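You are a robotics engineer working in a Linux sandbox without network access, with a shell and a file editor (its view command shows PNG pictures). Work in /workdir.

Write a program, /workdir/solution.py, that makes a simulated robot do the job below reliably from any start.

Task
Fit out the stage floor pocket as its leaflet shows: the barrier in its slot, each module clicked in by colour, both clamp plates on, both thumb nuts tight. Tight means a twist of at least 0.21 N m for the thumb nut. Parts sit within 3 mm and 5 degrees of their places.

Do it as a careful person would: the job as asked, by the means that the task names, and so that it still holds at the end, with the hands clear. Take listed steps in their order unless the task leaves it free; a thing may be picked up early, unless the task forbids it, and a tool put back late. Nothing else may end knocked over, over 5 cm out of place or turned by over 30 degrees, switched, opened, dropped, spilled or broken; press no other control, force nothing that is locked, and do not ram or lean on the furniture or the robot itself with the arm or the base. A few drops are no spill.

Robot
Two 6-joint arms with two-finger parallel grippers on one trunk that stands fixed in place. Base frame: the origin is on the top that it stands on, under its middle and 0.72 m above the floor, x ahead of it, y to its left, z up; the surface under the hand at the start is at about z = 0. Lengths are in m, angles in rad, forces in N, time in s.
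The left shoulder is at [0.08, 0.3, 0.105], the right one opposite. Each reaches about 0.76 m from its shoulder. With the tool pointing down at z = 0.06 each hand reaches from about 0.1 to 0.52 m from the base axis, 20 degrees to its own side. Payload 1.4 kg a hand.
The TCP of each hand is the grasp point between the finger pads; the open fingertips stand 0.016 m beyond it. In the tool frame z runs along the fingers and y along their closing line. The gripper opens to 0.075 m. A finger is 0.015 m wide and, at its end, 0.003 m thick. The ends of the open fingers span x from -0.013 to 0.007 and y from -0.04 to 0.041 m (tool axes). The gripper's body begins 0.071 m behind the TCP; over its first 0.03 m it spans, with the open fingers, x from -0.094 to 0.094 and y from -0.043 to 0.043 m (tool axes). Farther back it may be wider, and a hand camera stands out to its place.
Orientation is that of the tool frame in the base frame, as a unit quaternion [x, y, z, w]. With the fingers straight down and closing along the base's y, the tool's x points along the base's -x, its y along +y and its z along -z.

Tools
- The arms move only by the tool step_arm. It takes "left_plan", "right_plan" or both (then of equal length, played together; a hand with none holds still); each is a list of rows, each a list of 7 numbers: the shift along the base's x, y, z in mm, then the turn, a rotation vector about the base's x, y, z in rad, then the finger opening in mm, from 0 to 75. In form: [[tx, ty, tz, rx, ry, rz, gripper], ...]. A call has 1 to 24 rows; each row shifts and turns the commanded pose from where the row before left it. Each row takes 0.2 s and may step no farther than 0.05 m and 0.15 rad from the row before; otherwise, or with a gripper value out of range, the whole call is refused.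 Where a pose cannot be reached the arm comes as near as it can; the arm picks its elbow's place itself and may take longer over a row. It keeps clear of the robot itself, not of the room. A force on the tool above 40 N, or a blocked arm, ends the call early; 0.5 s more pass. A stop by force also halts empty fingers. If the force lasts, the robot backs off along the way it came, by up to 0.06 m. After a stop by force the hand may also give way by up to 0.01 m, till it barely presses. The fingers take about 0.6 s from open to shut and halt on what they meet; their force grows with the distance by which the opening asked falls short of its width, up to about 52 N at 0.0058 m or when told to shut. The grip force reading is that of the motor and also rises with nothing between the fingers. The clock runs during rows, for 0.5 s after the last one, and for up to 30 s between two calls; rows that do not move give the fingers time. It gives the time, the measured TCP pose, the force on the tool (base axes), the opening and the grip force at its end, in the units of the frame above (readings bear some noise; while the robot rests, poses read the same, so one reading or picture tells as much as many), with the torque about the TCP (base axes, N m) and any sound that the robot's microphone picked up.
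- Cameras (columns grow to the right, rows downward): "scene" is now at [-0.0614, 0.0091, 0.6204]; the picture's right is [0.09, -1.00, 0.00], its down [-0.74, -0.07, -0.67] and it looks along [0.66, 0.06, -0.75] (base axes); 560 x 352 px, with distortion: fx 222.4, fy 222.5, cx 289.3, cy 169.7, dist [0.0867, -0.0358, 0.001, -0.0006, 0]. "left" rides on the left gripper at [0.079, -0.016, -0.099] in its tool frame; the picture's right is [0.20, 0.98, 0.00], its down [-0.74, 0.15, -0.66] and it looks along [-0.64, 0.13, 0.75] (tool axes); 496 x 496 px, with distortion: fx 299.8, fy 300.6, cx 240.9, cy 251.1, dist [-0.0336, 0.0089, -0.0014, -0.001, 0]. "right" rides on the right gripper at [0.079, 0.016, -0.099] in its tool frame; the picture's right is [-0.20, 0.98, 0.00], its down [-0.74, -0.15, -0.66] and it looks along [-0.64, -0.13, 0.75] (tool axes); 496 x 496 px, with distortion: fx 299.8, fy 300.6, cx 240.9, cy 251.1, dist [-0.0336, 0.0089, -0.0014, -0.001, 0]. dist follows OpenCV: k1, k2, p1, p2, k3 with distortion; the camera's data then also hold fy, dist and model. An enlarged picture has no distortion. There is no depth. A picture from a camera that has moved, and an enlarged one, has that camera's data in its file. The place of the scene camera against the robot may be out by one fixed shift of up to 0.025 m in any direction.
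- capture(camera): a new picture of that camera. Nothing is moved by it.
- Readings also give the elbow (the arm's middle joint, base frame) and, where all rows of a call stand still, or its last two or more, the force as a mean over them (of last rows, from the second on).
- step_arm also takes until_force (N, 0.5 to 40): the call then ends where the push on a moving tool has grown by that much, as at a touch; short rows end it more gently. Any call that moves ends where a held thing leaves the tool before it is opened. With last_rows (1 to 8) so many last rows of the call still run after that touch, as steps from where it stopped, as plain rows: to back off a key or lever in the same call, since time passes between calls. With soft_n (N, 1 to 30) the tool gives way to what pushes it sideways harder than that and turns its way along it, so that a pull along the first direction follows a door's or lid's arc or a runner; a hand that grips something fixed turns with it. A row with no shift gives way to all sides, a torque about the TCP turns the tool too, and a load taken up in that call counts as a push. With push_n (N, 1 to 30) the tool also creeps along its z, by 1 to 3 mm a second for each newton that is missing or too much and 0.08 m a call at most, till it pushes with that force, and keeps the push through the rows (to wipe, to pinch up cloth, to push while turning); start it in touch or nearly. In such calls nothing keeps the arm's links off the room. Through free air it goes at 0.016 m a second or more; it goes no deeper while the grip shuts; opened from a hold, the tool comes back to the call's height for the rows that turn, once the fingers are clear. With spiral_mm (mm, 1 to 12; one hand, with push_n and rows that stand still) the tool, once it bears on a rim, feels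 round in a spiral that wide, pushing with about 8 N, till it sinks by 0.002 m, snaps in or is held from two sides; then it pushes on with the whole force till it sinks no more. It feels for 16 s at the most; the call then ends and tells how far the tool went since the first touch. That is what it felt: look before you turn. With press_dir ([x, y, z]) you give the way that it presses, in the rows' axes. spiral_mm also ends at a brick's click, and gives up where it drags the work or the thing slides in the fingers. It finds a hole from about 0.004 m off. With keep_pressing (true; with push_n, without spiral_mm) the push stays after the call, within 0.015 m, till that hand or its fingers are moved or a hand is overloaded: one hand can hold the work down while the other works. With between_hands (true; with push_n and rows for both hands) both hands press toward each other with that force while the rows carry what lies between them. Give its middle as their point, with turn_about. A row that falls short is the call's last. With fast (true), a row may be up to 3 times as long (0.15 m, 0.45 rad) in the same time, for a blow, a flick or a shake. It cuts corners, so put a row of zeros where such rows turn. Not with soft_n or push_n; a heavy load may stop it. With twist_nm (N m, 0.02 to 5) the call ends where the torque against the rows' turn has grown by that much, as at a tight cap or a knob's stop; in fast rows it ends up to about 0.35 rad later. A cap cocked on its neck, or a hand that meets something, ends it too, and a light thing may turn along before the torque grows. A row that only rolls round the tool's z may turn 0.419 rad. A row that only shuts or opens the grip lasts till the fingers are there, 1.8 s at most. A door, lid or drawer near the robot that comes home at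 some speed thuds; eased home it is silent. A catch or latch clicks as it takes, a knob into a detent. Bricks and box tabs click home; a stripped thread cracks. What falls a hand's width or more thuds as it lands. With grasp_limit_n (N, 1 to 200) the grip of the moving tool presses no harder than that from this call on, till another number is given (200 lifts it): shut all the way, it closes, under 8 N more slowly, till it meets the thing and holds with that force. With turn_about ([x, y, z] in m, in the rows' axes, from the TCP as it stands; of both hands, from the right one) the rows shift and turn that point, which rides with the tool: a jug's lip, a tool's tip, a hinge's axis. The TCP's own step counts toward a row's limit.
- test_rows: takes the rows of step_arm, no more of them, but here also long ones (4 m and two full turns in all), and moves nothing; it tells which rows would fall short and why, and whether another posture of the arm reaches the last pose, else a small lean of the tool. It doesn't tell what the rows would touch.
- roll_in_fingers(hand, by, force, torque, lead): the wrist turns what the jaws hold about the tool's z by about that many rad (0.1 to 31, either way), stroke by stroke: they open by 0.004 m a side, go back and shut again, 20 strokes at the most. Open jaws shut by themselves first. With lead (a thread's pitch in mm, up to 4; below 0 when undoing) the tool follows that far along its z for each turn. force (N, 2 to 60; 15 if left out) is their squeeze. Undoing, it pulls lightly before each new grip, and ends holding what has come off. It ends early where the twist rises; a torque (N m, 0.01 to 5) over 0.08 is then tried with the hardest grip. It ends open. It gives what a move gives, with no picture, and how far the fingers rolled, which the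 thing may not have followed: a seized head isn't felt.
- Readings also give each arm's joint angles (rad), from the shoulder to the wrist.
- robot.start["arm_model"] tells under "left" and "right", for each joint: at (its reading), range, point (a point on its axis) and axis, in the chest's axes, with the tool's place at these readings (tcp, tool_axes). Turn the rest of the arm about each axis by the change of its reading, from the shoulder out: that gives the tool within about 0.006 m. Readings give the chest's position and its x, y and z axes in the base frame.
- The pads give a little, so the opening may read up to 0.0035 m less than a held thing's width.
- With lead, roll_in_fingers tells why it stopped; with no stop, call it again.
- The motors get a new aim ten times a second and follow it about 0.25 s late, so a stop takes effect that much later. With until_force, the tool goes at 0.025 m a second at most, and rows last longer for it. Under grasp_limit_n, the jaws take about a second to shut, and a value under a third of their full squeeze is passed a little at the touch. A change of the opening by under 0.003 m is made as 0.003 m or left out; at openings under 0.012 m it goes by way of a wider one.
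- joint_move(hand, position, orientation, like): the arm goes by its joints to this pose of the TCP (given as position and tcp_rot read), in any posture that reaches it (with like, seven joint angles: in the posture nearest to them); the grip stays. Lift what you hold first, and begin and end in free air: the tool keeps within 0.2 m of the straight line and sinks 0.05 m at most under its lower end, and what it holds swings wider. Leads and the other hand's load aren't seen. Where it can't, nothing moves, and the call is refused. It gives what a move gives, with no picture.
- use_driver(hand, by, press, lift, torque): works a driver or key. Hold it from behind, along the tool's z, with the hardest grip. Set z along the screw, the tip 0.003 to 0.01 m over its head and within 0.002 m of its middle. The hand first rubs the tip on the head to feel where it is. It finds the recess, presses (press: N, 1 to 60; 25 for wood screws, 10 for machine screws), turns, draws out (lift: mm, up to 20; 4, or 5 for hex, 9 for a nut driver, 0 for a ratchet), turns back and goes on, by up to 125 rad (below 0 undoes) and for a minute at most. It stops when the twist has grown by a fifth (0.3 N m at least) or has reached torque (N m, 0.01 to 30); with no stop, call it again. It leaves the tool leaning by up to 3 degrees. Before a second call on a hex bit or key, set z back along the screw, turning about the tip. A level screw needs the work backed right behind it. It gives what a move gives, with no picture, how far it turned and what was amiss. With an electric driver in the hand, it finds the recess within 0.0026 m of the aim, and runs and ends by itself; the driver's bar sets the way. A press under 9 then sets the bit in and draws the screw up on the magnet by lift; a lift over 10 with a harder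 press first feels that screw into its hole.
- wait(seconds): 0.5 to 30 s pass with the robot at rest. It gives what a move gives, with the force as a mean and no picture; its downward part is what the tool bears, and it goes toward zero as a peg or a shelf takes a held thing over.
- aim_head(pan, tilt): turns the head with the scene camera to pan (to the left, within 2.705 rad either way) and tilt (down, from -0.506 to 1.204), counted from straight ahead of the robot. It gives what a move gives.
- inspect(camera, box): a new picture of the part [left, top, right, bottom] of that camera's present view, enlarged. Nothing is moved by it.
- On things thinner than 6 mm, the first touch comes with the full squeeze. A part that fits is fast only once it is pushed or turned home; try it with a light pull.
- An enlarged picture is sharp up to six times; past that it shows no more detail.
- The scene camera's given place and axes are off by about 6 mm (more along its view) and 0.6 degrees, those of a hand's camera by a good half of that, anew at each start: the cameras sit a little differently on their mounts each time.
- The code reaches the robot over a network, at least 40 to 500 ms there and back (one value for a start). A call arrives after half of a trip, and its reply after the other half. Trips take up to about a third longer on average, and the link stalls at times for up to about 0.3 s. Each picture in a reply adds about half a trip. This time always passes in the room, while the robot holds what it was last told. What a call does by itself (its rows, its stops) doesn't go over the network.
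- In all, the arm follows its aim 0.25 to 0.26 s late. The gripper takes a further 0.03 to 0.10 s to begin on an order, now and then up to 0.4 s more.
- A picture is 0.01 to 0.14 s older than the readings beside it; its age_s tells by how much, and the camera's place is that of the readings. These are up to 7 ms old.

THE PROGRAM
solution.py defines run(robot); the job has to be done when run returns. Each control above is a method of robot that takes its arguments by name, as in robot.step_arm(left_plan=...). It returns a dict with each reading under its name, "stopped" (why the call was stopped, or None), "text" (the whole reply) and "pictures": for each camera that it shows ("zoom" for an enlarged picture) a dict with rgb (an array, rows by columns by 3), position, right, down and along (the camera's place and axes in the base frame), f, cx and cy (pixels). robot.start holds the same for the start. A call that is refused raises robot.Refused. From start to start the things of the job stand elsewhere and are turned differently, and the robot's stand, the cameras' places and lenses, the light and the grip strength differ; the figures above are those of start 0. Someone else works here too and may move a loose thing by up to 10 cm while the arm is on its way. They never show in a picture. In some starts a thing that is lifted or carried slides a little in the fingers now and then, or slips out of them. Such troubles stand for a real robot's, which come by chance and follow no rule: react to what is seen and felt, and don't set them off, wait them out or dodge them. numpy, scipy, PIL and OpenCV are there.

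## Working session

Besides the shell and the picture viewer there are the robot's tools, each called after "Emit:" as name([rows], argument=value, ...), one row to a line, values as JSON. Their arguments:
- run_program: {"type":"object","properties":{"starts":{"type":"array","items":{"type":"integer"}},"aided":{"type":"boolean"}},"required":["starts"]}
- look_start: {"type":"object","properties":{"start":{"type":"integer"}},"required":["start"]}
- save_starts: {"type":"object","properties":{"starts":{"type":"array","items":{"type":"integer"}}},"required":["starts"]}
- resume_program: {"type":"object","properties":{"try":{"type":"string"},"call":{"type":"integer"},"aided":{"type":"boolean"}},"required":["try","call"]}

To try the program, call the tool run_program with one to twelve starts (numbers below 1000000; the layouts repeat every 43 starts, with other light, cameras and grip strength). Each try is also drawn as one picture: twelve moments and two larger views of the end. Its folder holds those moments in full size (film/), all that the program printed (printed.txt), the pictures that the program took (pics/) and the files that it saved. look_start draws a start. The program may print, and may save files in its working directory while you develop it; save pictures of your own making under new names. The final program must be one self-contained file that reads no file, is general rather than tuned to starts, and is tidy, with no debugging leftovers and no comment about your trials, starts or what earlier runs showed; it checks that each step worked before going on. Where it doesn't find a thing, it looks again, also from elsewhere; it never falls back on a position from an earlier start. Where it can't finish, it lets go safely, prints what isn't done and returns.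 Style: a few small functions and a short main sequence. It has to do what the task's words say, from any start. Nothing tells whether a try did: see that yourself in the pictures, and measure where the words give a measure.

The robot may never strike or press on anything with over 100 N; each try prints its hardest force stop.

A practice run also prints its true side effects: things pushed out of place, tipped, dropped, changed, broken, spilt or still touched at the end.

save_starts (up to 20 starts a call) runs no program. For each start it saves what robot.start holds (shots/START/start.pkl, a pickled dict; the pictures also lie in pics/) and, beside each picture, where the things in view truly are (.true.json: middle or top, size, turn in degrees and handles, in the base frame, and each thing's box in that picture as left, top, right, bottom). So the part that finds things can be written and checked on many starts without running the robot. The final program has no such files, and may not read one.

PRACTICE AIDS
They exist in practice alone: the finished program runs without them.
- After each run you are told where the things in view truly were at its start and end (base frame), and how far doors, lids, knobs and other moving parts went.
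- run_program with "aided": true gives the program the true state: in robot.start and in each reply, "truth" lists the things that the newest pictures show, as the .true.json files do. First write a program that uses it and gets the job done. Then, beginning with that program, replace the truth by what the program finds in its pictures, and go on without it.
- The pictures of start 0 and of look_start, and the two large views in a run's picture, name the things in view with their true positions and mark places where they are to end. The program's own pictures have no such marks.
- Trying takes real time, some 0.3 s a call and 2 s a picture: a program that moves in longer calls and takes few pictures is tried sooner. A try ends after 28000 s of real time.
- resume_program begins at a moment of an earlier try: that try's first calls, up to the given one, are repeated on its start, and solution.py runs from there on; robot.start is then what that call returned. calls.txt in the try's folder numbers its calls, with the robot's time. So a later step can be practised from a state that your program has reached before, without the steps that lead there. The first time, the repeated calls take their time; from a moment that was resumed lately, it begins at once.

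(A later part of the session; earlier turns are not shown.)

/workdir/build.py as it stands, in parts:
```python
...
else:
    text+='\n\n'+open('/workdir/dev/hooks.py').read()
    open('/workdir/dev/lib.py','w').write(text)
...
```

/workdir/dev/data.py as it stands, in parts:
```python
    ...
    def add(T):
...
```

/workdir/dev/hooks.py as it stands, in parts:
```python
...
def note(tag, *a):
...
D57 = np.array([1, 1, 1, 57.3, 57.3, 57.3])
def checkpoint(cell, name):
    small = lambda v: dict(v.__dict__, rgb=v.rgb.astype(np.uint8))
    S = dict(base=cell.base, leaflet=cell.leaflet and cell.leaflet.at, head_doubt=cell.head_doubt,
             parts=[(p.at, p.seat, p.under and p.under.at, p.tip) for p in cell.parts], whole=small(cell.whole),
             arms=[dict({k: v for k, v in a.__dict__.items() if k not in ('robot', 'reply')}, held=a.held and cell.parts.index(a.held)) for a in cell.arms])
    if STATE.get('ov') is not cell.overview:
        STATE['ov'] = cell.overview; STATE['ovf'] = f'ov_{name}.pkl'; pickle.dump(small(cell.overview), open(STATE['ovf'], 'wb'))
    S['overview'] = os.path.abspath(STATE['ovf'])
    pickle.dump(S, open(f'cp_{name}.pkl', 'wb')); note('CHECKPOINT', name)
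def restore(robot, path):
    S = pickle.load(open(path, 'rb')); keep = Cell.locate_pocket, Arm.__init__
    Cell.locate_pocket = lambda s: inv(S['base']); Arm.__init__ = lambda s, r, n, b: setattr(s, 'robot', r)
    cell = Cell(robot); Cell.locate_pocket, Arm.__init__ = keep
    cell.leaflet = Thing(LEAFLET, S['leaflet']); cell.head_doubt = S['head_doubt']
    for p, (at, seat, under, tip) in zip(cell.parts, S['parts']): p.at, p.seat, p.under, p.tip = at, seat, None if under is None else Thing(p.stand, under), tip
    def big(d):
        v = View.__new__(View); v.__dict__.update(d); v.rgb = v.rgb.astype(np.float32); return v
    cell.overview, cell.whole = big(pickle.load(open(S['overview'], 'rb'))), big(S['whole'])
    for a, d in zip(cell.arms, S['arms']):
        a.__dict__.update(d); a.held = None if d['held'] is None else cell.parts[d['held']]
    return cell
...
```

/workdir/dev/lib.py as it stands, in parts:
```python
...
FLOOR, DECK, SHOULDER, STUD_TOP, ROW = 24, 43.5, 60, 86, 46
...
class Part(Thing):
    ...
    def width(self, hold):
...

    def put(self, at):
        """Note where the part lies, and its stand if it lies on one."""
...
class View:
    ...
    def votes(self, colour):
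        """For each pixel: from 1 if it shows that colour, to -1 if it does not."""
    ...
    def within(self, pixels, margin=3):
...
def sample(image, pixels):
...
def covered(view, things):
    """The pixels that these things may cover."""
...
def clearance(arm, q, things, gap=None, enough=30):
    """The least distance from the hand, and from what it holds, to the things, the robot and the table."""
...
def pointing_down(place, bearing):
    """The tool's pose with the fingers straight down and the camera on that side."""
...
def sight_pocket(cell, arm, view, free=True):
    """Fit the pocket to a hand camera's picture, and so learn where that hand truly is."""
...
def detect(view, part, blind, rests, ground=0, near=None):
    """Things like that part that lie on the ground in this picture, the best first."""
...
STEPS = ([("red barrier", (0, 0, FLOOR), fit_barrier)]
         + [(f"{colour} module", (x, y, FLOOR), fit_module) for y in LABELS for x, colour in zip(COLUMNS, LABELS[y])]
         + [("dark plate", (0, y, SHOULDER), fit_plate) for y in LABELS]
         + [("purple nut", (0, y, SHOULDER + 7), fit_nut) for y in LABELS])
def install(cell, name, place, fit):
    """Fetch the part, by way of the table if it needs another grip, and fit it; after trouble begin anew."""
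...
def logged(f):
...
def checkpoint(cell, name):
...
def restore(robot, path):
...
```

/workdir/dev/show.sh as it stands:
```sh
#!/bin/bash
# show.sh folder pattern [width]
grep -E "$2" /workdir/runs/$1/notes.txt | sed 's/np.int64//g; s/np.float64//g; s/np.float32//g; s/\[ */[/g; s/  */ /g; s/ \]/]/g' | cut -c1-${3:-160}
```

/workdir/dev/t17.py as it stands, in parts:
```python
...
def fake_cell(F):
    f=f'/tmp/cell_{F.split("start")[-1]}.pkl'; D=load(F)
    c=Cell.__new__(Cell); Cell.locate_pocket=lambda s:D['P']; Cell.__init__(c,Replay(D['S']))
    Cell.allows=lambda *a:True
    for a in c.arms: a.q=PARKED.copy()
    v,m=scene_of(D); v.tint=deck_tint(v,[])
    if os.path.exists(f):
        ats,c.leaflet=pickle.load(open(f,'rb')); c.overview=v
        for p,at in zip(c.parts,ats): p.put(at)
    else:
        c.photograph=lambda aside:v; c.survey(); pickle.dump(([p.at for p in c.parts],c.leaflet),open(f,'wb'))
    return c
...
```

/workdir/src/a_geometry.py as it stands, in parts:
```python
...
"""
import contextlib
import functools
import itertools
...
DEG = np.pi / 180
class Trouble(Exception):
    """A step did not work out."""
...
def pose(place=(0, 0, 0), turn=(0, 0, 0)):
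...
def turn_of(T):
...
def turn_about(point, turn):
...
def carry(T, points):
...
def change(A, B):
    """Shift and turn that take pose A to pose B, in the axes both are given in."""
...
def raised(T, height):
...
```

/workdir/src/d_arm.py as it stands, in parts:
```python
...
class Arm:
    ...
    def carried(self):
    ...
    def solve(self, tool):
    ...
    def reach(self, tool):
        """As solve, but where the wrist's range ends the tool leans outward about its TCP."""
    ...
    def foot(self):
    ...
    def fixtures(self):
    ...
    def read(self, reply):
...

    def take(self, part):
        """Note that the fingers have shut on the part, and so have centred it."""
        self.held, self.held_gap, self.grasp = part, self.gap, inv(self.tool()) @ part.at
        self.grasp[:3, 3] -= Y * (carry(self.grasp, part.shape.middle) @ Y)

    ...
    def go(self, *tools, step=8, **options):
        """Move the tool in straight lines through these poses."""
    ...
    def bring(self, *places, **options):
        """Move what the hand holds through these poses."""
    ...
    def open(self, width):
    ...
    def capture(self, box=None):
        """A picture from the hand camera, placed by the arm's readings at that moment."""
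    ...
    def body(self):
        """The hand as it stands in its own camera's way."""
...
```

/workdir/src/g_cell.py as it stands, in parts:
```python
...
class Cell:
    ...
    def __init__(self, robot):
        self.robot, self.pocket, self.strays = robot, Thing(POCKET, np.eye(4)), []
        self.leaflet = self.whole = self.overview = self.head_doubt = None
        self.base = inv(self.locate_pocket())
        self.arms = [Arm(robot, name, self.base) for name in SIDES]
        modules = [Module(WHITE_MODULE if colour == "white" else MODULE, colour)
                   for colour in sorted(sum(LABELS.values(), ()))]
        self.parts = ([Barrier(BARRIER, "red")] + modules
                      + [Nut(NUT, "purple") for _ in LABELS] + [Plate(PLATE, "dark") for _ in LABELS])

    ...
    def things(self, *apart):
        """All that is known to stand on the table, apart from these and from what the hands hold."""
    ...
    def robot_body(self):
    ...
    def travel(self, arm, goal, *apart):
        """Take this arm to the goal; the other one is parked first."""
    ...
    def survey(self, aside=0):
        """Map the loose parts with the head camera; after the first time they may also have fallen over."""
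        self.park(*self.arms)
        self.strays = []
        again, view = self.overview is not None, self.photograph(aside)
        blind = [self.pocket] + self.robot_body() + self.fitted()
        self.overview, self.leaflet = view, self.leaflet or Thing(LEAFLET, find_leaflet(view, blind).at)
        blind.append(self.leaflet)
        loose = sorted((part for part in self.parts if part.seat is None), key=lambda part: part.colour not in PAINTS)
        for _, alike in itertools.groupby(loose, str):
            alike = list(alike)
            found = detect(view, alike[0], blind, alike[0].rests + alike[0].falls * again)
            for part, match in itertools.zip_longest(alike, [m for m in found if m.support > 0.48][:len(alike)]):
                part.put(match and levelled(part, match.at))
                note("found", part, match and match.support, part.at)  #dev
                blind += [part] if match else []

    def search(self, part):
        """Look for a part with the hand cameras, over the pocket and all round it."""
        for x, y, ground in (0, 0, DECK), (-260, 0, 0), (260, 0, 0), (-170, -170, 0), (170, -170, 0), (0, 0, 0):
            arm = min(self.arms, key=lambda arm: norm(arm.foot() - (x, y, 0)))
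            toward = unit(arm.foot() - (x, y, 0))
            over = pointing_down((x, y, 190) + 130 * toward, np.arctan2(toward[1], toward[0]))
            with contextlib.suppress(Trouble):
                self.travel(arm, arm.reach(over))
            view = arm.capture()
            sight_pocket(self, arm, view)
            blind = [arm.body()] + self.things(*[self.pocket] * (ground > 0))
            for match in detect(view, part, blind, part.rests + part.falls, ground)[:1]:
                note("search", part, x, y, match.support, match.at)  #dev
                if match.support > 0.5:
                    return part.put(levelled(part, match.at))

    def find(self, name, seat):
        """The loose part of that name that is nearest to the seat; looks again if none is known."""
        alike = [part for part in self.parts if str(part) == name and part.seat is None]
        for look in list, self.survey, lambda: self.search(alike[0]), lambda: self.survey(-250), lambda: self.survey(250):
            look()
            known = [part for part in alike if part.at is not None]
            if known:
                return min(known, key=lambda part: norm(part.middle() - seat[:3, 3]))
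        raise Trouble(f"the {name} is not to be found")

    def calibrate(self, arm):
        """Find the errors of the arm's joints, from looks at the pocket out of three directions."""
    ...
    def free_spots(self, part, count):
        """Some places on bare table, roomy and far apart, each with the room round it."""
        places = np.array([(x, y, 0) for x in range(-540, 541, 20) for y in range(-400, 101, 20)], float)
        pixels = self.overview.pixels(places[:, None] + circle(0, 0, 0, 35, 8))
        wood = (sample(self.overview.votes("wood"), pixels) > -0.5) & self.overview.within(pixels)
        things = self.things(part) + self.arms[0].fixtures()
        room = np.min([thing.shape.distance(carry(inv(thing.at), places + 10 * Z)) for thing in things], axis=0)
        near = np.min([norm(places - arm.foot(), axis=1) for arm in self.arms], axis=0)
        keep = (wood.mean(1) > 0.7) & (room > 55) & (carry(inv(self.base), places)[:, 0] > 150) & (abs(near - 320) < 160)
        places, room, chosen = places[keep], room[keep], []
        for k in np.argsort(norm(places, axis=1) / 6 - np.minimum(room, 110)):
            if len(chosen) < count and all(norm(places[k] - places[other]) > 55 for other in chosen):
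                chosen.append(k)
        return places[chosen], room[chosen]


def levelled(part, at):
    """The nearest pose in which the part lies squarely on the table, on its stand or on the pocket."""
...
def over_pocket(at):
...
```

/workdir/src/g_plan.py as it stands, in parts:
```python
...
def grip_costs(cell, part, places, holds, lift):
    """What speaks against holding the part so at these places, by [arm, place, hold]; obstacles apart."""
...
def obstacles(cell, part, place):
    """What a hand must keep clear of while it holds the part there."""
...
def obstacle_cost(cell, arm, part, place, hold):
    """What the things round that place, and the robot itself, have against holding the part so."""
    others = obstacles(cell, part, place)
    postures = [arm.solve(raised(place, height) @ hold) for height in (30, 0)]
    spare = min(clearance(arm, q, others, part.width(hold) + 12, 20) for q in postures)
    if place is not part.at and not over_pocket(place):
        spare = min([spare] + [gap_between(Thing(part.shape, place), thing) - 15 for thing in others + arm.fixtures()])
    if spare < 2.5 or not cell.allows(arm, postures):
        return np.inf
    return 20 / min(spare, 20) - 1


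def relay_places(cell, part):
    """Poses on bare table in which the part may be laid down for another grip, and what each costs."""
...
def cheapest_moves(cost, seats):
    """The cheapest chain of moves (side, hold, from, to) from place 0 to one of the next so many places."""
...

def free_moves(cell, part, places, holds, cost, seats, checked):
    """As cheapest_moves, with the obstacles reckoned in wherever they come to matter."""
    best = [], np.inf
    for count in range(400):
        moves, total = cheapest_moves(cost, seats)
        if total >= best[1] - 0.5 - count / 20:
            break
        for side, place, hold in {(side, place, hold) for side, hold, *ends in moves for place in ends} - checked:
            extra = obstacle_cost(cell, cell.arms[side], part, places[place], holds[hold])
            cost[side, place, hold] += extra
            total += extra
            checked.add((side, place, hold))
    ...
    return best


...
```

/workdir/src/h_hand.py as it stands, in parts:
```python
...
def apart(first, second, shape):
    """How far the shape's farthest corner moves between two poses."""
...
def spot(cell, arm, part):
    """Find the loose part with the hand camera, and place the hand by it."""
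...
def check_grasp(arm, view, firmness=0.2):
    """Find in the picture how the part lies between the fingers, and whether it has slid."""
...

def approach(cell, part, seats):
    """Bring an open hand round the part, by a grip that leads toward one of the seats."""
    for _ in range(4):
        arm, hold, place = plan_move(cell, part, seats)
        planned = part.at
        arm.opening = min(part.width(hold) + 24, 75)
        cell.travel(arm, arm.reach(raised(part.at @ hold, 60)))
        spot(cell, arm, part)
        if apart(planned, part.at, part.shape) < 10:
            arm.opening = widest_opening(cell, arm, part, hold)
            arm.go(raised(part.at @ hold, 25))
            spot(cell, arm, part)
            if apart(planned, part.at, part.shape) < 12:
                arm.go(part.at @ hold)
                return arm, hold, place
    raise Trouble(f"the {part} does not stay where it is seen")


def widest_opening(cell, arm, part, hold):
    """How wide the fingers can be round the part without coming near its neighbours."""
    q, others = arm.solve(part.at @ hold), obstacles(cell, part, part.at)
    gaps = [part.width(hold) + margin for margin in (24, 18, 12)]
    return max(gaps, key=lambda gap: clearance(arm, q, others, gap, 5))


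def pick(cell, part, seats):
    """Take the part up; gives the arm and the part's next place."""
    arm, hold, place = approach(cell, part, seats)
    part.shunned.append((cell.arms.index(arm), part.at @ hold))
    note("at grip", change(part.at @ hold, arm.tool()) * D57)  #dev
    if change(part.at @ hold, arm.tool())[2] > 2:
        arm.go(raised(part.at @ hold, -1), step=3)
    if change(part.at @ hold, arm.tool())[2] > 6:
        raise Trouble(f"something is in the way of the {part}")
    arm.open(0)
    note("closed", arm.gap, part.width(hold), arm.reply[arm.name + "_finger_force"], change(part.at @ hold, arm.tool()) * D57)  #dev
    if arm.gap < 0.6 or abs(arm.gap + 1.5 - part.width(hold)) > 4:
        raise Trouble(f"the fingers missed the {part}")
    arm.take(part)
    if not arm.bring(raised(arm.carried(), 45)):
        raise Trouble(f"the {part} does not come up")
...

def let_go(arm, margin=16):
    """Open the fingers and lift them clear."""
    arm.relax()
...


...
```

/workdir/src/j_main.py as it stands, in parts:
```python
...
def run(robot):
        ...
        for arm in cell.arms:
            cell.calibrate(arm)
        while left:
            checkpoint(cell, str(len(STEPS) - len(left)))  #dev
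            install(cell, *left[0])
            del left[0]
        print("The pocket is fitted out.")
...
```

View /tmp/m.png

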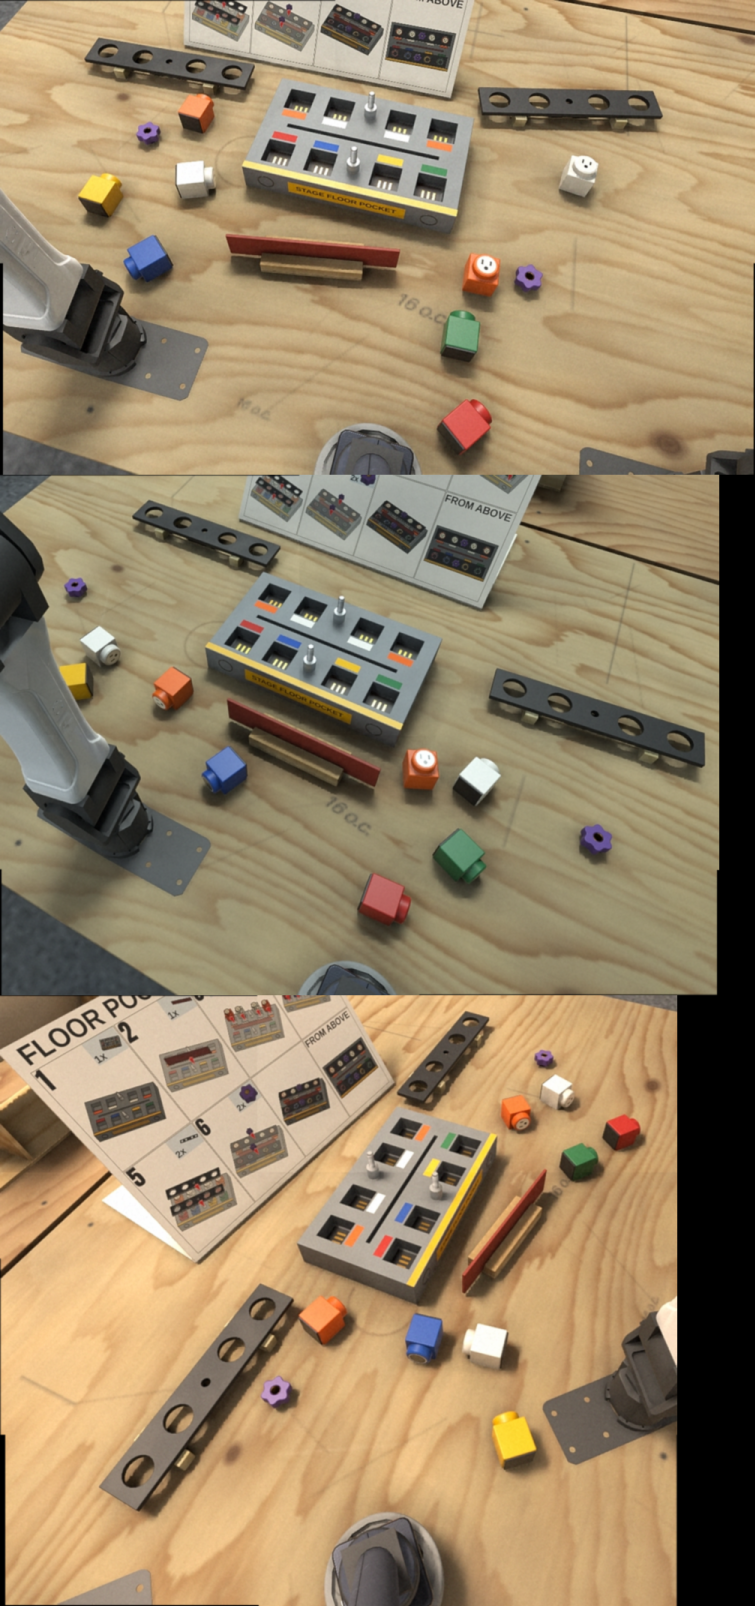

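```bash
cd /workdir && python3 - <<'EOF'
def sub(f,a,b,n=1):
    t=open(f).read(); assert a in t,(f,a); open(f,'w').write(t.replace(a,b,n))
t=open('src/g_plan.py').read()
a=t.index('def free_moves')
t=t[:a]+'''def free_moves(cost, seats, obstacle, checked):
    """As cheapest_moves, with the obstacles reckoned in wherever they come to matter."""
    best = [], np.inf
    for count in range(400):
        moves, total = cheapest_moves(cost, seats)
        if total >= best[1] - 0.5 - count / 20:
            break
        for end in {(side, place, hold) for side, hold, *ends in moves for place in ends} - checked:
            extra = obstacle(*end)
            cost[end] += extra
            total += extra
            checked.add(end)
        best = (moves, total) if total < best[1] else best
    return best


def taking_costs(cell, part, holds):
    """What taking the part costs by [arm, hold], and the tool's poses; these are skewed where reach is short."""
    skews = np.array([0, 5, -5, 10, -10, 15, -15])
    skewed = np.array([holds @ turn_about(12 * Z, skew * DEG * X) for skew in skews])
    cost = np.hstack([grip_costs(cell, part, part.at[None], some, 10) for some in skewed]) + abs(skews)[:, None] / 1.5
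    tools = part.at @ skewed[cost.argmin(1), np.arange(len(holds))]
    cost = cost.min(1)
    for side, tool in part.shunned:
        cost[side] += 10 * (norm((tools[side] - tool)[:, :3, :3], axis=(1, 2)) < 0.5)
    return cost, inv(part.at) @ tools


Move = collections.namedtuple("Move", "arm taking hold place")


def plan_move(cell, part, seats):
    """The first move on the best way to one of the seats, regrips allowed for."""
    holds, places, checked = np.array(part.grips + part.shifts), [part.at] + seats, set()
    taking, takes = taking_costs(cell, part, holds)
    fitting = grip_costs(cell, part, np.array(seats), holds, part.lift) + 15 * (1 + holds[:, 2, 2])
    fitting[:, :, len(part.grips):] = np.inf

    def obstacle(side, place, hold):
        return obstacle_cost(cell, cell.arms[side], part, places[place], holds[hold] if place else takes[side, hold])

    cost = np.hstack([taking[:, None], fitting])
    moves, total = free_moves(cost, len(seats), obstacle, checked)
    if total > part.worth_a_relay:
        relays, price = relay_places(cell, part)
        cost = np.hstack([cost] + [grip_costs(cell, part, relays[k:k + 96], holds, 20) + price[k:k + 96, None]
                                   for k in range(0, len(relays), 96)])
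        places += list(relays)
        moves = free_moves(cost, len(seats), obstacle, checked)[0] or moves
    if not moves:
        raise Trouble(f"no grip gets the {part} to its seat")
    note("plan", part, len(checked), " ".join(f"{m[0]}:{m[1]}:{cost[m[0], m[2], m[1]]:.1f}+{cost[m[0], m[3], m[1]]:.1f}" for m in moves))  #dev
    side, hold, _, place = moves[0]
    return Move(cell.arms[side], takes[side, hold], holds[hold], places[place])
'''
open('src/g_plan.py','w').write(t)
sub('src/g_plan.py','''    postures = [arm.solve(raised(place, height) @ hold) for height in (30, 0)]
    spare = min(clearance(arm, q, others, part.width(hold) + 12, 20) for q in postures)
''','''    postures = [arm.reach(raised(place, height) @ hold) for height in (30, 0)]
    spare = min(clearance(arm, q, others, min(part.width(hold) + 12, 75), 20) for q in postures)
''')
sub('src/a_geometry.py','import contextlib\n','import collections\nimport contextlib\n')
sub('src/d_arm.py','''    def take(self, part):
        """Note that the fingers have shut on the part, and so have centred it."""
        self.held, self.held_gap, self.grasp = part, self.gap, inv(self.tool()) @ part.at
''','''    def take(self, part, across):
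        """Note that the fingers have shut across the part, and so have squared and centred it."""
        grasp = inv(self.tool()) @ part.at
        self.held, self.held_gap = part, self.gap
        self.grasp = turn_about(10 * Z, np.cross(grasp[:3, :3] @ across, Y)) @ grasp
''')
t=open('src/h_hand.py').read()
a=t.index('def approach'); b=t.index('def let_go')
t=t[:a]+'''def approach(cell, part, seats):
    """Bring an open hand round the part, by a grip that leads toward one of the seats."""
    for _ in range(4):
        move, planned = plan_move(cell, part, seats), part.at
        arm, taking = move.arm, move.taking
        arm.opening = min(part.width(taking) + 24, 75)
        cell.travel(arm, arm.reach(raised(part.at @ taking, 60)))
        spot(cell, arm, part)
        if apart(planned, part.at, part.shape) < 10:
            arm.opening = widest_opening(cell, arm, part, taking)
            arm.go(raised(part.at @ taking, 25))
            spot(cell, arm, part)
            if apart(planned, part.at, part.shape) < 12:
                arm.go(part.at @ taking)
                return move
    raise Trouble(f"the {part} does not stay where it is seen")


def widest_opening(cell, arm, part, hold):
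    """How wide the fingers can be round the part without coming near its neighbours."""
    q, others = arm.solve(part.at @ hold), obstacles(cell, part, part.at)
    gaps = [min(part.width(hold) + margin, 75) for margin in (24, 18, 12)]
    return max(gaps, key=lambda gap: clearance(arm, q, others, gap, 5))


def pick(cell, part, seats):
    """Take the part up; gives the arm and the part's next place."""
    arm, taking, hold, place = approach(cell, part, seats)
    tool = part.at @ taking
    part.shunned.append((cell.arms.index(arm), tool))
    note("at grip", change(tool, arm.tool()) * D57)  #dev
    if change(tool, arm.tool())[2] > 2:
        arm.go(raised(tool, -1), step=3)
    if change(tool, arm.tool())[2] > 6:
        raise Trouble(f"something is in the way of the {part}")
    arm.open(0)
    note("closed", arm.gap, part.width(hold), arm.reply[arm.name + "_finger_force"], change(tool, arm.tool()) * D57)  #dev
    if arm.gap < 0.6 or abs(arm.gap + 1.5 - part.width(hold)) > 4:
        raise Trouble(f"the fingers missed the {part}")
    arm.take(part, hold[:3, 1])
    if not arm.bring(raised(arm.carried(), 45)):
        raise Trouble(f"the {part} does not come up")
    check_grasp(arm, arm.capture(), 1)
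    part.shunned = []
    return arm, place


'''+t[b:]
open('src/h_hand.py','w').write(t)
sub('src/g_cell.py','''                blind += [part] if match else []
''','''                blind += [part] if match else []
        self.table = (view.votes("wood") > -0.5) | covered(view, self.robot_body() + self.things(self.leaflet))
''')
sub('src/g_cell.py','''self.head_doubt = None''','''self.head_doubt = self.table = None''')
sub('src/g_cell.py','''(sample(self.overview.votes("wood"), pixels) > -0.5) & self.overview.within(pixels)''','''sample(self.table.astype(np.uint8), pixels) * self.overview.within(pixels)''')
t=open('src/g_cell.py').read()
a=t.index('    def search'); b=t.index('    def find(')
t=t[:a]+'''    def search(self, part):
        """Look for a part with the hand cameras, on the pocket and all over the table."""
        for swing, arm in itertools.product((-0.6, 0.3, 1.1, -1.4), self.arms):
            bearing = turn_of(self.base)[2] + swing * arm.side
            place = arm.foot() + carry(pose(turn=bearing * Z), (200, 0, 190))
            with contextlib.suppress(Trouble):
                self.travel(arm, arm.reach(pointing_down(place, bearing + np.pi)))
            view = arm.capture()
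            sight_pocket(self, arm, view)
            for ground in 0, DECK:
                blind = [arm.body()] + arm.fixtures() + self.things(*[self.pocket] * (ground > 0))
                for match in detect(view, part, blind, part.rests + part.falls, ground):
                    note("search", part, swing, ground, match.support, match.at)  #dev
                    if match.support > 0.5 and over_pocket(match.at) == (ground > 0):
                        return part.put(levelled(part, match.at))

'''+t[b:]
open('src/g_cell.py','w').write(t)
sub('src/j_main.py','''            cell.calibrate(arm)
''','''            cell.calibrate(arm)
        for part in cell.parts:
            if part.at is None:
                cell.search(part)
''')
sub('dev/t17.py','''        for p,at in zip(c.parts,ats): p.put(at)
''','''        for p,at in zip(c.parts,ats): p.put(at)
        c.table=(v.votes("wood") > -0.5) | covered(v, c.robot_body() + c.things(c.leaflet))
''')
sub('dev/hooks.py',"head_doubt=cell.head_doubt,","head_doubt=cell.head_doubt, table=np.packbits(cell.table),")
sub('dev/hooks.py',"    for a, d in zip(cell.arms, S['arms']):","    h, w = cell.overview.rgb.shape[:2]; cell.table = np.unpackbits(S['table'])[:h * w].reshape(h, w) > 0\n    for a, d in zip(cell.arms, S['arms']):")
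EOF
python3 build.py && time python3 dev/t17.py 2 7 9 0
```

```text
_start0 1 274 red barrier 6 0:0:0.8+0.3 | orange 6 0:12:0.0+0.7 | white 6 0:2:0.0+0.8 | white 60 0:81:1.7+2.7 0:14:1.3+1.5 | orange 6 0:9:0.1+1.9 | red 23 1:49:6.3+1.8 0:2:1.1+0.5 | blue 31 0:49:1.1+2.0 0:2:1.1+0.7 | yellow 6 0:2:0.0+0.7 | green 41 1:81:0.6+1.7 0:3:1.1+0.9 | plate 12 0:18:0.3+2.1 | plate 4 1:4:0.6+4.9 | nut 39 0:23:0.4+2.7 | nut 10 1:15:0.5+7.5
_start2 6 291 red barrier 4 0:4:0.8+0.3 | orange 134 0:52:0.0+1.5 0:48:2.1+1.9 0:12:1.3+0.0 | white 154 0:52:0.0+1.3 0:49:2.2+2.1 0:12:1.4+0.7 | white 27 1:12:-0.0+1.3 0:13:1.4+0.9 | orange 5 0:9:0.1+1.5 | red 25 1:81:0.9+1.7 0:19:1.6+0.8 | blue 236 0:130:0.3+1.5 0:48:2.1+1.8 0:7:1.2+0.7 | yellow 81 0:52:0.0+1.2 0:48:1.8+1.8 0:12:1.2+0.7 | green 119 1:52:0.0+1.1 1:48:1.7+1.7 1:3:1.1+0.9 | plate 470 1:17:4.1+6.6 0:14:7.4+3.2 | plate 8 0:12:0.0+1.5 | nut 26 0:18:0.4+2.6 | nut 42 0:27:0.3+2.3
_start7 4 300 red barrier 6 0:4:0.8+0.3 | orange 38 0:81:3.4+2.1 0:7:1.3+0.0 | white 37 0:81:0.6+1.7 0:12:1.1+0.7 | white 122 0:130:0.0+1.1 0:48:1.7+1.7 0:8:1.2+0.9 | orange 7 0:8:0.1+0.9 | red 38 1:81:1.0+2.1 0:12:1.2+0.5 | blue 153 0:122:0.2+1.2 0:81:1.7+1.7 0:8:1.2+0.9 | yellow module missing | green 28 1:81:0.6+1.8 0:2:1.2+0.5 | plate 10 0:7:0.8+1.7 | plate 448 1:12:0.0+6.5 0:17:6.5+1.5 | nut 43 0:2:0.3+2.4 | nut 13 0:24:0.5+3.4
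_start9 5 306 red barrier 4 1:0:0.8+0.3 | orange 108 0:124:0.3+1.3 1:82:1.9+1.7 1:3:1.2+0.2 | white 36 0:82:1.1+6.7 1:18:1.4+0.9 | white 120 1:78:0.4+1.3 1:82:1.9+1.7 1:9:1.3+1.5 | orange 26 1:81:0.8+1.8 1:9:1.3+1.8 | red 118 1:52:-0.0+1.2 1:48:1.7+1.8 1:7:1.2+0.7 | blue 50 0:81:1.5+2.5 1:3:1.3+0.9 | yellow 32 1:49:1.0+1.9 1:7:1.2+0.7 | green 37 1:49:4.3+1.8 1:2:1.1+0.8 | plate 457 1:124:14.3+8.9 1:13:6.8+2.8 | plate 12 1:13:0.3+1.9 | nut 40 1:28:0.4+3.0 | nut 214 1:70:2.1+2.9 1:12:1.1+2.3
real	0m18.775s
user	0m18.690s
sys	0m0.288s
```

Emit:
run_program(starts=[0,3,7,12], aided=true)

```text
start 0: the program ran to its end; ended at 95 s after 53 calls; force stops 0; side effects: none; picture: runs/014_start0/film.png
truly, at the start (base frame, m): red barrier middle [0.245, 0.191, 0.027], turned -102.0 degrees; clamp plate middle [0.433, 0.407, 0.02], turned -95.0 degrees; clamp plate middle [0.461, -0.213, 0.02], turned -90.0 degrees; red audio module middle [0.177, -0.195, 0.017], turned -16.0 degrees; blue audio module middle [0.14, 0.238, 0.017], turned -103.0 degrees; yellow audio module middle [0.221, 0.343, 0.023], turned -49.0 degrees; green audio module middle [0.223, -0.058, 0.017], turned -171.0 degrees; orange power module middle [0.314, 0.319, 0.023], turned -128.0 degrees; white power module middle [0.272, -0.128, 0.017], turned 121.0 degrees; white power module middle [0.356, 0.392, 0.023], turned -74.0 degrees; orange power module middle [0.334, -0.099, 0.023], turned -100.0 degrees; thumb nut middle [0.286, -0.287, 0.009], turned -169.0 degrees; batten rest middle [0.461, -0.213, 0.008], turned -90.0 degrees; batten rest middle [0.433, 0.407, 0.008], turned -95.0 degrees; slotted block middle [0.245, 0.191, 0.01], turned -102.0 degrees; floor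 pocket middle [0.38, 0.1, 0.043], turned -90.0 degrees
truly, at the end (base frame, m): red barrier middle [0.245, 0.191, 0.027], turned -102.0 degrees; clamp plate middle [0.433, 0.407, 0.02], turned -95.0 degrees; clamp plate middle [0.461, -0.213, 0.02], turned -90.0 degrees; red audio module middle [0.177, -0.195, 0.017], turned -16.0 degrees; blue audio module middle [0.14, 0.238, 0.017], turned -103.0 degrees; yellow audio module middle [0.221, 0.343, 0.023], turned -49.0 degrees; green audio module middle [0.223, -0.058, 0.017], turned -171.0 degrees; orange power module middle [0.314, 0.319, 0.023], turned -128.0 degrees; white power module middle [0.272, -0.128, 0.017], turned 121.0 degrees; white power module middle [0.356, 0.392, 0.023], turned -74.0 degrees; orange power module middle [0.334, -0.099, 0.023], turned -100.0 degrees; thumb nut middle [0.253, 0.472, 0.009], turned 85.0 degrees; thumb nut middle [0.286, -0.287, 0.009], turned -169.0 degrees; slotted block middle [0.245, 0.191, 0.01], turned -102.0 degrees; floor pocket middle [0.38, 0.1, 0.043], turned -90.0 degrees; batten rest middle [0.433, 0.407, 0.008], turned -95.0 degrees
Traceback (most recent call last):
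  File "solution.py", line 1699, in run
    try: f(Counted(robot))
         ~^^^^^^^^^^^^^^^^
  File "solution.py", line 1654, in run
    install(cell, *left[0])
    ~~~~~~~^^^^^^^^^^^^^^^^
  File "solution.py", line 1624, in install
    arm, goal = pick(cell, part, seats)
                ~~~~^^^^^^^^^^^^^^^^^^^
  File "solution.py", line 1396, in pick
    arm, taking, hold, place = approach(cell, part, seats)
                               ~~~~~~~~^^^^^^^^^^^^^^^^^^^
  File "solution.py", line 1376, in approach
    spot(cell, arm, part)
    ~~~~^^^^^^^^^^^^^^^^^
  File "solution.py", line 1331, in spot
    blind = [arm.body()] + cell.things(part, part.under, *[cell.pocket] * (ground > 0))
                                                          ~~~~~~~~~~~~~~^~~~~~~~~~~~~~
TypeError: can't multiply sequence by non-int of type 'numpy.bool'

cpu 16

start 3: the program ran to its end; ended at 110 s after 50 calls; force stops 0; side effects: none; picture: runs/014_start3/film.png
truly, at the start (base frame, m): red barrier middle [0.209, -0.01, 0.027], turned -78.0 degrees; clamp plate middle [0.468, 0.277, 0.02], turned -89.0 degrees; clamp plate middle [0.433, -0.325, 0.02], turned -89.0 degrees; red audio module middle [0.303, -0.297, 0.017], turned 69.0 degrees; blue audio module middle [0.21, 0.161, 0.017], turned 37.0 degrees; yellow audio module middle [0.23, 0.31, 0.023], turned -61.0 degrees; green audio module middle [0.196, -0.198, 0.017], turned -58.0 degrees; orange power module middle [0.26, 0.229, 0.017], turned 5.0 degrees; white power module middle [0.367, -0.286, 0.023], turned -78.0 degrees; white power module middle [0.328, 0.259, 0.017], turned -103.0 degrees; orange power module middle [0.366, -0.187, 0.017], turned -118.0 degrees; thumb nut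 middle [0.25, 0.374, 0.009], turned 119.0 degrees; thumb nut middle [0.191, -0.353, 0.009], turned 124.0 degrees; batten rest middle [0.433, -0.325, 0.008], turned -89.0 degrees; batten rest middle [0.468, 0.277, 0.008], turned -89.0 degrees; floor pocket middle [0.38, 0.0, 0.043], turned -90.0 degrees
truly, at the end (base frame, m): red barrier middle [0.209, -0.01, 0.027], turned -78.0 degrees; clamp plate middle [0.433, -0.325, 0.02], turned -89.0 degrees; red audio module middle [0.303, -0.297, 0.017], turned 69.0 degrees; blue audio module middle [0.21, 0.161, 0.017], turned 37.0 degrees; yellow audio module middle [0.23, 0.31, 0.023], turned -61.0 degrees; green audio module middle [0.196, -0.198, 0.017], turned -58.0 degrees; orange power module middle [0.26, 0.229, 0.017], turned 5.0 degrees; white power module middle [0.367, -0.286, 0.023], turned -78.0 degrees; white power module middle [0.328, 0.259, 0.017], turned -103.0 degrees; orange power module middle [0.366, -0.187, 0.017], turned -118.0 degrees; thumb nut middle [0.25, 0.374, 0.009], turned 119.0 degrees; thumb nut middle [0.191, -0.353, 0.009], turned 124.0 degrees; slotted block middle [0.209, -0.01, 0.01], turned -78.0 degrees; floor pocket middle [0.38, 0.0, 0.043], turned -90.0 degrees; batten rest middle [0.433, -0.325, 0.008], turned -89.0 degrees; floor pocket leaflet middle [0.644, -0.039, 0.133], turned -100.0 degrees
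Traceback (most recent call last):
  File "solution.py", line 1699, in run
    try: f(Counted(robot))
         ~^^^^^^^^^^^^^^^^
  File "solution.py", line 1654, in run
    install(cell, *left[0])
    ~~~~~~~^^^^^^^^^^^^^^^^
  File "solution.py", line 1624, in install
    arm, goal = pick(cell, part, seats)
                ~~~~^^^^^^^^^^^^^^^^^^^
  File "solution.py", line 1396, in pick
    arm, taking, hold, place = approach(cell, part, seats)
                               ~~~~~~~~^^^^^^^^^^^^^^^^^^^
  File "solution.py", line 1376, in approach
    spot(cell, arm, part)
    ~~~~^^^^^^^^^^^^^^^^^
  File "solution.py", line 1331, in spot
    blind = [arm.body()] + cell.things(part, part.under, *[cell.pocket] * (ground > 0))
                                                          ~~~~~~~~~~~~~~^~~~~~~~~~~~~~
TypeError: can't multiply sequence by non-int of type 'numpy.bool'

cpu 13

start 7: the program ran to its end; ended at 134 s after 70 calls; force stops 0; side effects: none; picture: runs/014_start7/film.png
truly, at the start (base frame, m): red barrier middle [0.241, 0.166, 0.027], turned -91.0 degrees; clamp plate middle [0.518, 0.474, 0.02], turned -90.0 degrees; clamp plate middle [0.45, -0.14, 0.02], turned -86.0 degrees; red audio module middle [0.119, 0.009, 0.017], turned -87.0 degrees; blue audio module middle [0.167, 0.229, 0.017], turned 158.0 degrees; yellow audio module middle [0.186, 0.47, 0.017], turned 128.0 degrees; green audio module middle [0.199, -0.047, 0.017], turned -114.0 degrees; orange power module middle [0.236, 0.348, 0.017], turned 171.0 degrees; white power module middle [0.298, -0.037, 0.017], turned -19.0 degrees; orange power module middle [0.277, 0.027, 0.023], turned -66.0 degrees; thumb nut middle [0.29, -0.172, 0.009], turned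 68.0 degrees; floor pocket middle [0.38, 0.2, 0.043], turned -90.0 degrees; batten rest middle [0.45, -0.14, 0.008], turned -86.0 degrees; slotted block middle [0.241, 0.166, 0.01], turned -91.0 degrees; batten rest middle [0.518, 0.474, 0.008], turned -90.0 degrees; floor pocket leaflet middle [0.679, 0.241, 0.133], turned -92.0 degrees
truly, at the end (base frame, m): red barrier middle [0.241, 0.166, 0.027], turned -91.0 degrees; clamp plate middle [0.45, -0.14, 0.02], turned -86.0 degrees; red audio module middle [0.119, 0.009, 0.017], turned -87.0 degrees; blue audio module middle [0.167, 0.229, 0.017], turned 158.0 degrees; yellow audio module middle [0.186, 0.47, 0.017], turned 128.0 degrees; green audio module middle [0.199, -0.047, 0.017], turned -114.0 degrees; orange power module middle [0.236, 0.348, 0.017], turned 171.0 degrees; white power module middle [0.298, -0.037, 0.017], turned -19.0 degrees; white power module middle [0.25, 0.472, 0.017], turned -103.0 degrees; orange power module middle [0.277, 0.027, 0.023], turned -66.0 degrees; thumb nut middle [0.329, 0.584, 0.009], turned -117.0 degrees; thumb nut middle [0.29, -0.172, 0.009], turned 68.0 degrees; slotted block middle [0.241, 0.166, 0.01], turned -91.0 degrees; floor pocket middle [0.38, 0.2, 0.043], turned -90.0 degrees; batten rest middle [0.45, -0.14, 0.008], turned -86.0 degrees; floor pocket leaflet middle [0.679, 0.241, 0.133], turned -92.0 degrees
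Traceback (most recent call last):
  File "solution.py", line 1699, in run
    try: f(Counted(robot))
         ~^^^^^^^^^^^^^^^^
  File "solution.py", line 1654, in run
    install(cell, *left[0])
    ~~~~~~~^^^^^^^^^^^^^^^^
  File "solution.py", line 1624, in install
    arm, goal = pick(cell, part, seats)
                ~~~~^^^^^^^^^^^^^^^^^^^
  File "solution.py", line 1396, in pick
    arm, taking, hold, place = approach(cell, part, seats)
                               ~~~~~~~~^^^^^^^^^^^^^^^^^^^
  File "solution.py", line 1376, in approach
    spot(cell, arm, part)
    ~~~~^^^^^^^^^^^^^^^^^
  File "solution.py", line 1331, in spot
    blind = [arm.body()] + cell.things(part, part.under, *[cell.pocket] * (ground > 0))
                                                          ~~~~~~~~~~~~~~^~~~~~~~~~~~~~
TypeError: can't multiply sequence by non-int of type 'numpy.bool'

cpu 17

start 12: the program ran to its end; ended at 79 s after 46 calls; force stops 0; side effects: none; picture: runs/014_start12/film.png
truly, at the start (base frame, m): red barrier middle [0.215, -0.01, 0.027], turned -96.0 degrees; clamp plate middle [0.443, 0.341, 0.02], turned -83.0 degrees; clamp plate middle [0.523, -0.316, 0.02], turned -114.0 degrees; red audio module middle [0.126, -0.16, 0.017], turned -165.0 degrees; blue audio module middle [0.216, 0.16, 0.017], turned 40.0 degrees; yellow audio module middle [0.186, 0.257, 0.017], turned 146.0 degrees; green audio module middle [0.26, -0.2, 0.017], turned 38.0 degrees; orange power module middle [0.337, 0.174, 0.017], turned 164.0 degrees; white power module middle [0.399, -0.219, 0.017], turned -85.0 degrees; white power module middle [0.261, 0.257, 0.023], turned -55.0 degrees; orange power module middle [0.34, -0.204, 0.017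], turned 77.0 degrees; thumb nut middle [0.326, 0.267, 0.009], turned 120.0 degrees; thumb nut middle [0.286, -0.36, 0.009], turned -19.0 degrees; batten rest middle [0.443, 0.341, 0.008], turned -83.0 degrees; batten rest middle [0.523, -0.316, 0.008], turned -114.0 degrees; floor pocket middle [0.38, 0.0, 0.043], turned -90.0 degrees
truly, at the end (base frame, m): red barrier middle [0.215, -0.01, 0.027], turned -96.0 degrees; clamp plate middle [0.443, 0.341, 0.02], turned -83.0 degrees; red audio module middle [0.126, -0.16, 0.017], turned -165.0 degrees; blue audio module middle [0.216, 0.16, 0.017], turned 40.0 degrees; yellow audio module middle [0.186, 0.257, 0.017], turned 146.0 degrees; green audio module middle [0.26, -0.2, 0.017], turned 38.0 degrees; orange power module middle [0.337, 0.174, 0.017], turned 164.0 degrees; white power module middle [0.399, -0.219, 0.017], turned -85.0 degrees; white power module middle [0.261, 0.257, 0.023], turned -55.0 degrees; orange power module middle [0.34, -0.204, 0.017], turned 77.0 degrees; thumb nut middle [0.326, 0.267, 0.009], turned 120.0 degrees; thumb nut middle [0.286, -0.36, 0.009], turned -19.0 degrees; slotted block middle [0.215, -0.01, 0.01], turned -96.0 degrees; floor pocket middle [0.38, 0.0, 0.043], turned -90.0 degrees; floor pocket leaflet middle [0.63, 0.069, 0.133], turned -81.0 degrees
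Traceback (most recent call last):
  File "solution.py", line 1699, in run
    try: f(Counted(robot))
         ~^^^^^^^^^^^^^^^^
  File "solution.py", line 1654, in run
    install(cell, *left[0])
    ~~~~~~~^^^^^^^^^^^^^^^^
  File "solution.py", line 1624, in install
    arm, goal = pick(cell, part, seats)
                ~~~~^^^^^^^^^^^^^^^^^^^
  File "solution.py", line 1396, in pick
    arm, taking, hold, place = approach(cell, part, seats)
                               ~~~~~~~~^^^^^^^^^^^^^^^^^^^
  File "solution.py", line 1376, in approach
    spot(cell, arm, part)
    ~~~~^^^^^^^^^^^^^^^^^
  File "solution.py", line 1331, in spot
    blind = [arm.body()] + cell.things(part, part.under, *[cell.pocket] * (ground > 0))
                                                          ~~~~~~~~~~~~~~^~~~~~~~~~~~~~
TypeError: can't multiply sequence by non-int of type 'numpy.bool'

cpu 13
```

```bash
cd /workdir && python3 - <<'EOF'
def sub(f,a,b,n=1):
    t=open(f).read(); assert a in t,(f,a); open(f,'w').write(t.replace(a,b,n))
sub('src/h_hand.py','''cell.things(part, part.under, *[cell.pocket] * (ground > 0))''','''cell.things(part, part.under, cell.pocket if ground else None)''')
sub('src/g_cell.py','''self.things(*[self.pocket] * (ground > 0))''','''self.things(self.pocket if ground else None)''')
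EOF
cat > dev/r.py <<'EOF'
def myrun(robot):
    cell=restore(robot,CP); left=STEPS[FIRST:LAST]
    for k,step in enumerate(left):
        checkpoint(cell,str(FIRST+k)); install(cell,*step)
run=logged(myrun)
EOF
cat > dev/resume.sh <<'EOF'
#!/bin/bash
# resume.sh FOLDER CHECKPOINT FIRST LAST : builds solution.py that restores and prints the call number
cd /workdir; (echo "CP='/workdir/runs/$1/cp_$2.pkl'; FIRST=$3; LAST=$4"; cat ${5:-dev/r.py}) > /tmp/r.py; python3 build.py /tmp/r.py; grep "CHECKPOINT $2\$" runs/$1/notes.txt
EOF
chmod +x dev/resume.sh; dev/resume.sh 014_start0 0 0 13; dev/show.sh 014_start7 "search|head view|found yel|mount" 150; python3 -m pyflakes dev/lib.py 2>&1 | head
```

```text
46 p19 77s CHECKPOINT 0
3 p2 1s mount left 0.9621784 [-1.62 0.62 -5.45 0. -0. -0.]
4 p3 1s mount right 0.9929578 [6.03 3.78 -4.25 0. -0. -0.]
21 p13 18s head view 9 0.9203542 848 [-0.58 -4. 8.37 0.36 0.16 -0.22]
21 p13 18s found yellow module None None
53 p20 94s search yellow module -0.60 43.50 -0.048508212 [-45.9 -98.6 88. -154.1 -93. -0.]
53 p20 94s search yellow module -0.60 43.50 -0.2514071 [43.1 -92. 91. 179.9 -3.1 -0.1]
53 p20 94s search yellow module -0.60 43.50 -0.32577705 [5.5 -91.2 89.5 179.7 -2.2 0.1]
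60 p21 111s search yellow module -0.60 43.50 -0.29116806 [72. -96.3 43.2 0. -0. 57.9]
60 p21 111s search yellow module -0.60 43.50 -0.35533392 [36.5 -98.4 90.5 -142.4 -110.1 0.]
60 p21 111s search yellow module -0.60 43.50 -0.4522813 [137.5 -110.4 60.7 62.9 -78.4 -78.4]
66 p22 126s search yellow module 0.30 0 0.97086394 [-251.7 -181. 18.5 83.3 -39.6 -40.]
python3.13: No module named pyflakes
```

Emit:
resume_program(try="014_start0", call=46, aided=true)

```text
start 0: the program ran to its end; ended at 944 s after 684 calls; force stops 0; side effects: fp nut1 is still touched; picture: runs/015_start0/film.png
truly, at the start (base frame, m): red barrier middle [0.245, 0.191, 0.027], turned -102.0 degrees; clamp plate middle [0.433, 0.407, 0.02], turned -95.0 degrees; clamp plate middle [0.461, -0.213, 0.02], turned -90.0 degrees; red audio module middle [0.177, -0.195, 0.017], turned -16.0 degrees; blue audio module middle [0.14, 0.238, 0.017], turned -103.0 degrees; yellow audio module middle [0.221, 0.343, 0.023], turned -49.0 degrees; green audio module middle [0.223, -0.058, 0.017], turned -171.0 degrees; orange power module middle [0.314, 0.319, 0.023], turned -128.0 degrees; white power module middle [0.272, -0.128, 0.017], turned 121.0 degrees; white power module middle [0.356, 0.392, 0.023], turned -74.0 degrees; orange power module middle [0.334, -0.099, 0.023], turned -100.0 degrees; thumb nut middle [0.286, -0.287, 0.009], turned -169.0 degrees; batten rest middle [0.461, -0.213, 0.008], turned -90.0 degrees; batten rest middle [0.433, 0.407, 0.008], turned -95.0 degrees; slotted block middle [0.245, 0.191, 0.01], turned -102.0 degrees; floor pocket middle [0.38, 0.1, 0.043], turned -90.0 degrees
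truly, at the end (base frame, m): red barrier middle [0.38, 0.101, 0.045], turned -90.0 degrees; clamp plate middle [0.425, 0.099, 0.064], turned 90.0 degrees; clamp plate middle [0.334, 0.101, 0.064], turned -90.0 degrees; red audio module middle [0.334, 0.198, 0.047], turned -90.0 degrees; blue audio module middle [0.334, 0.142, 0.047], turned -90.0 degrees; yellow audio module middle [0.334, 0.058, 0.047], turned -91.0 degrees; green audio module middle [0.334, 0.002, 0.047], turned -91.0 degrees; orange power module middle [0.426, 0.198, 0.047], turned 0.0 degrees; white power module middle [0.426, 0.058, 0.047], turned -1.0 degrees; white power module middle [0.426, 0.142, 0.047], turned -90.0 degrees; orange power module middle [0.426, 0.002, 0.047], turned 0.0 degrees; thumb nut middle [0.426, 0.1, 0.084], turned 60.0 degrees; thumb nut middle [0.286, -0.287, 0.009], turned -169.0 degrees; floor pocket middle [0.38, 0.1, 0.043], turned -90.0 degrees; slotted block middle [0.246, 0.191, 0.01], turned -102.0 degrees; floor pocket leaflet middle [0.645, 0.222, 0.133], turned -84.0 degrees
Trying again: the dark plate is not in its seat.
Trying again: the dark plate is not in its seat.
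Trying again: the dark plate is not in its seat.
Trying again: the dark plate is not in its seat.
Trying again: the dark plate is not in its seat.
cpu 89
```

```bash
cd /workdir && dev/show.sh 015_start0 "DONE|TROUBLE|seated|putt|reply|CHECKPOINT onstud|laid" 130 | cut -d' ' -f1,3-
```

```text
26 111s putt 0 [-1.56 0.25 -0.7] 3
30 115s putt 1 [-1.82 0.33 -0.64] 3
34 118s putt 2 [-1.98 0.28 -0.6] 4.00
38 122s putt 3 [-2.06 0.42 -0.84] 4.00
42 126s putt 4 [-2.42 -0.35 -0.83] 5.00
46 131s putt 5 [-3.12 -2.24 -0.78] 5.00
50 135s putt 6 [-3.44 1.4 -18.91] 4.30
59 147s seated red barrier 0.9932432 148 [-0.51 -0.44 -0.89 -1.22 -0.14 -0.12] 1.49
59 147s DONE red barrier [-1. 0. 45. -0. 0.]
79 174s putt 0 [0.33 0.2 -10.61] 3
85 184s DONE orange module [-98. 46. 47. 0. 0.]
106 212s putt 0 [-0.74 -0.56 -7.01] 3
113 224s DONE white module [-42. 46. 47. -0. 1.]
136 252s laid [1.18 -0.54 2.45 -0.7 -0.32 0.17]
160 283s putt 0 [-1.56 -0.17 -6.38] 3
166 292s DONE white module [42. 46. 47. -1. 1.]
195 337s putt 0 [-0.48 -0.36 -6.96] 3
201 346s DONE orange module [98. 46. 47. 0. 0.]
228 381s laid [-9. 1.03 2.99 0.71 2.53 0.34]
255 423s putt 0 [-0.11 -0.95 -6.73] 3
261 433s DONE red module [-98. -46. 47. -1. 0.]
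313 466s laid [1.82 -0.99 0.61 -0.6 -0.21 0.76]
351 511s laid [0.36 0.76 0.65 0.3 -0.14 0.31]
382 554s putt 0 [-0.5 0.57 -6.76] 3
389 565s DONE blue module [-42. -46. 47. -0. 0.]
409 588s putt 0 [-0.19 -0.11 -9.07] 3
415 598s DONE yellow module [42. -46. 47. -1. 0.]
441 637s laid [-1.39 0.46 -1.77 0.02 0.89 0.38]
466 678s putt 0 [-0.54 0.1 -6.91] 3
472 688s DONE green module [98. -46. 47. -1. 0.]
494 719s putt 0 [0.29 -1.14 -14.13] 3
500 726s seated dark plate 0.9168427 172 [0.92 -0.74 -0.17 0.07 0.13 -0.02] 1.31
500 726s DONE dark plate [1. 45. 64. 0. 0.]
523 765s putt 0 [0.68 -0.58 -14.35] 3
529 772s seated dark plate 0.7592211 166 [4.01 0.99 4.84 0.03 -1.72 0.16] 9.57
529 772s TROUBLE the dark plate is not in its seat
552 805s putt 0 [-2.43 -1.48 0.43] 3
555 809s putt 1 [-1.68 -1.63 -13.85] 3
561 816s seated dark plate 0.64523584 180 [-2.38 -0.52 6.34 -0.36 2.97 -0.25] 13.16
561 816s TROUBLE the dark plate is not in its seat
580 833s putt 0 [-1.64 -0.55 -8.55] 3
586 841s seated dark plate 0.6162169 182 [-2.7 -0.6 6.64 -0.29 3.19 -0.23] 13.97
586 841s TROUBLE the dark plate is not in its seat
605 858s putt 0 [-1.89 -0.97 -9.4] 3
611 866s seated dark plate 0.67777777 180 [-2.08 -0.56 5.83 -0.3 2.64 -0.28] 11.90
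611 866s TROUBLE the dark plate is not in its seat
630 884s putt 0 [-1.79 -1.61 -9.77] 3
636 891s seated dark plate 0.67955804 181 [-2.64 -0.55 6.68 -0.12 2.94 -0.38] 13.41
636 891s TROUBLE the dark plate is not in its seat
655 910s putt 0 [-0.55 -0.56 -11.42] 3
661 917s seated dark plate 0.9375 160 [-1.4 -1.08 1.46 -0.46 0.35 0.02] 3.01
661 917s DONE dark plate [-1. -47. 64. -0. 0.]
679 940s putt 0 [-0.56 -0.84 -1.76] 3
682 943s putt 1 [0.76 1.3 -11.07] 3
684 944s CHECKPOINT onstud
```

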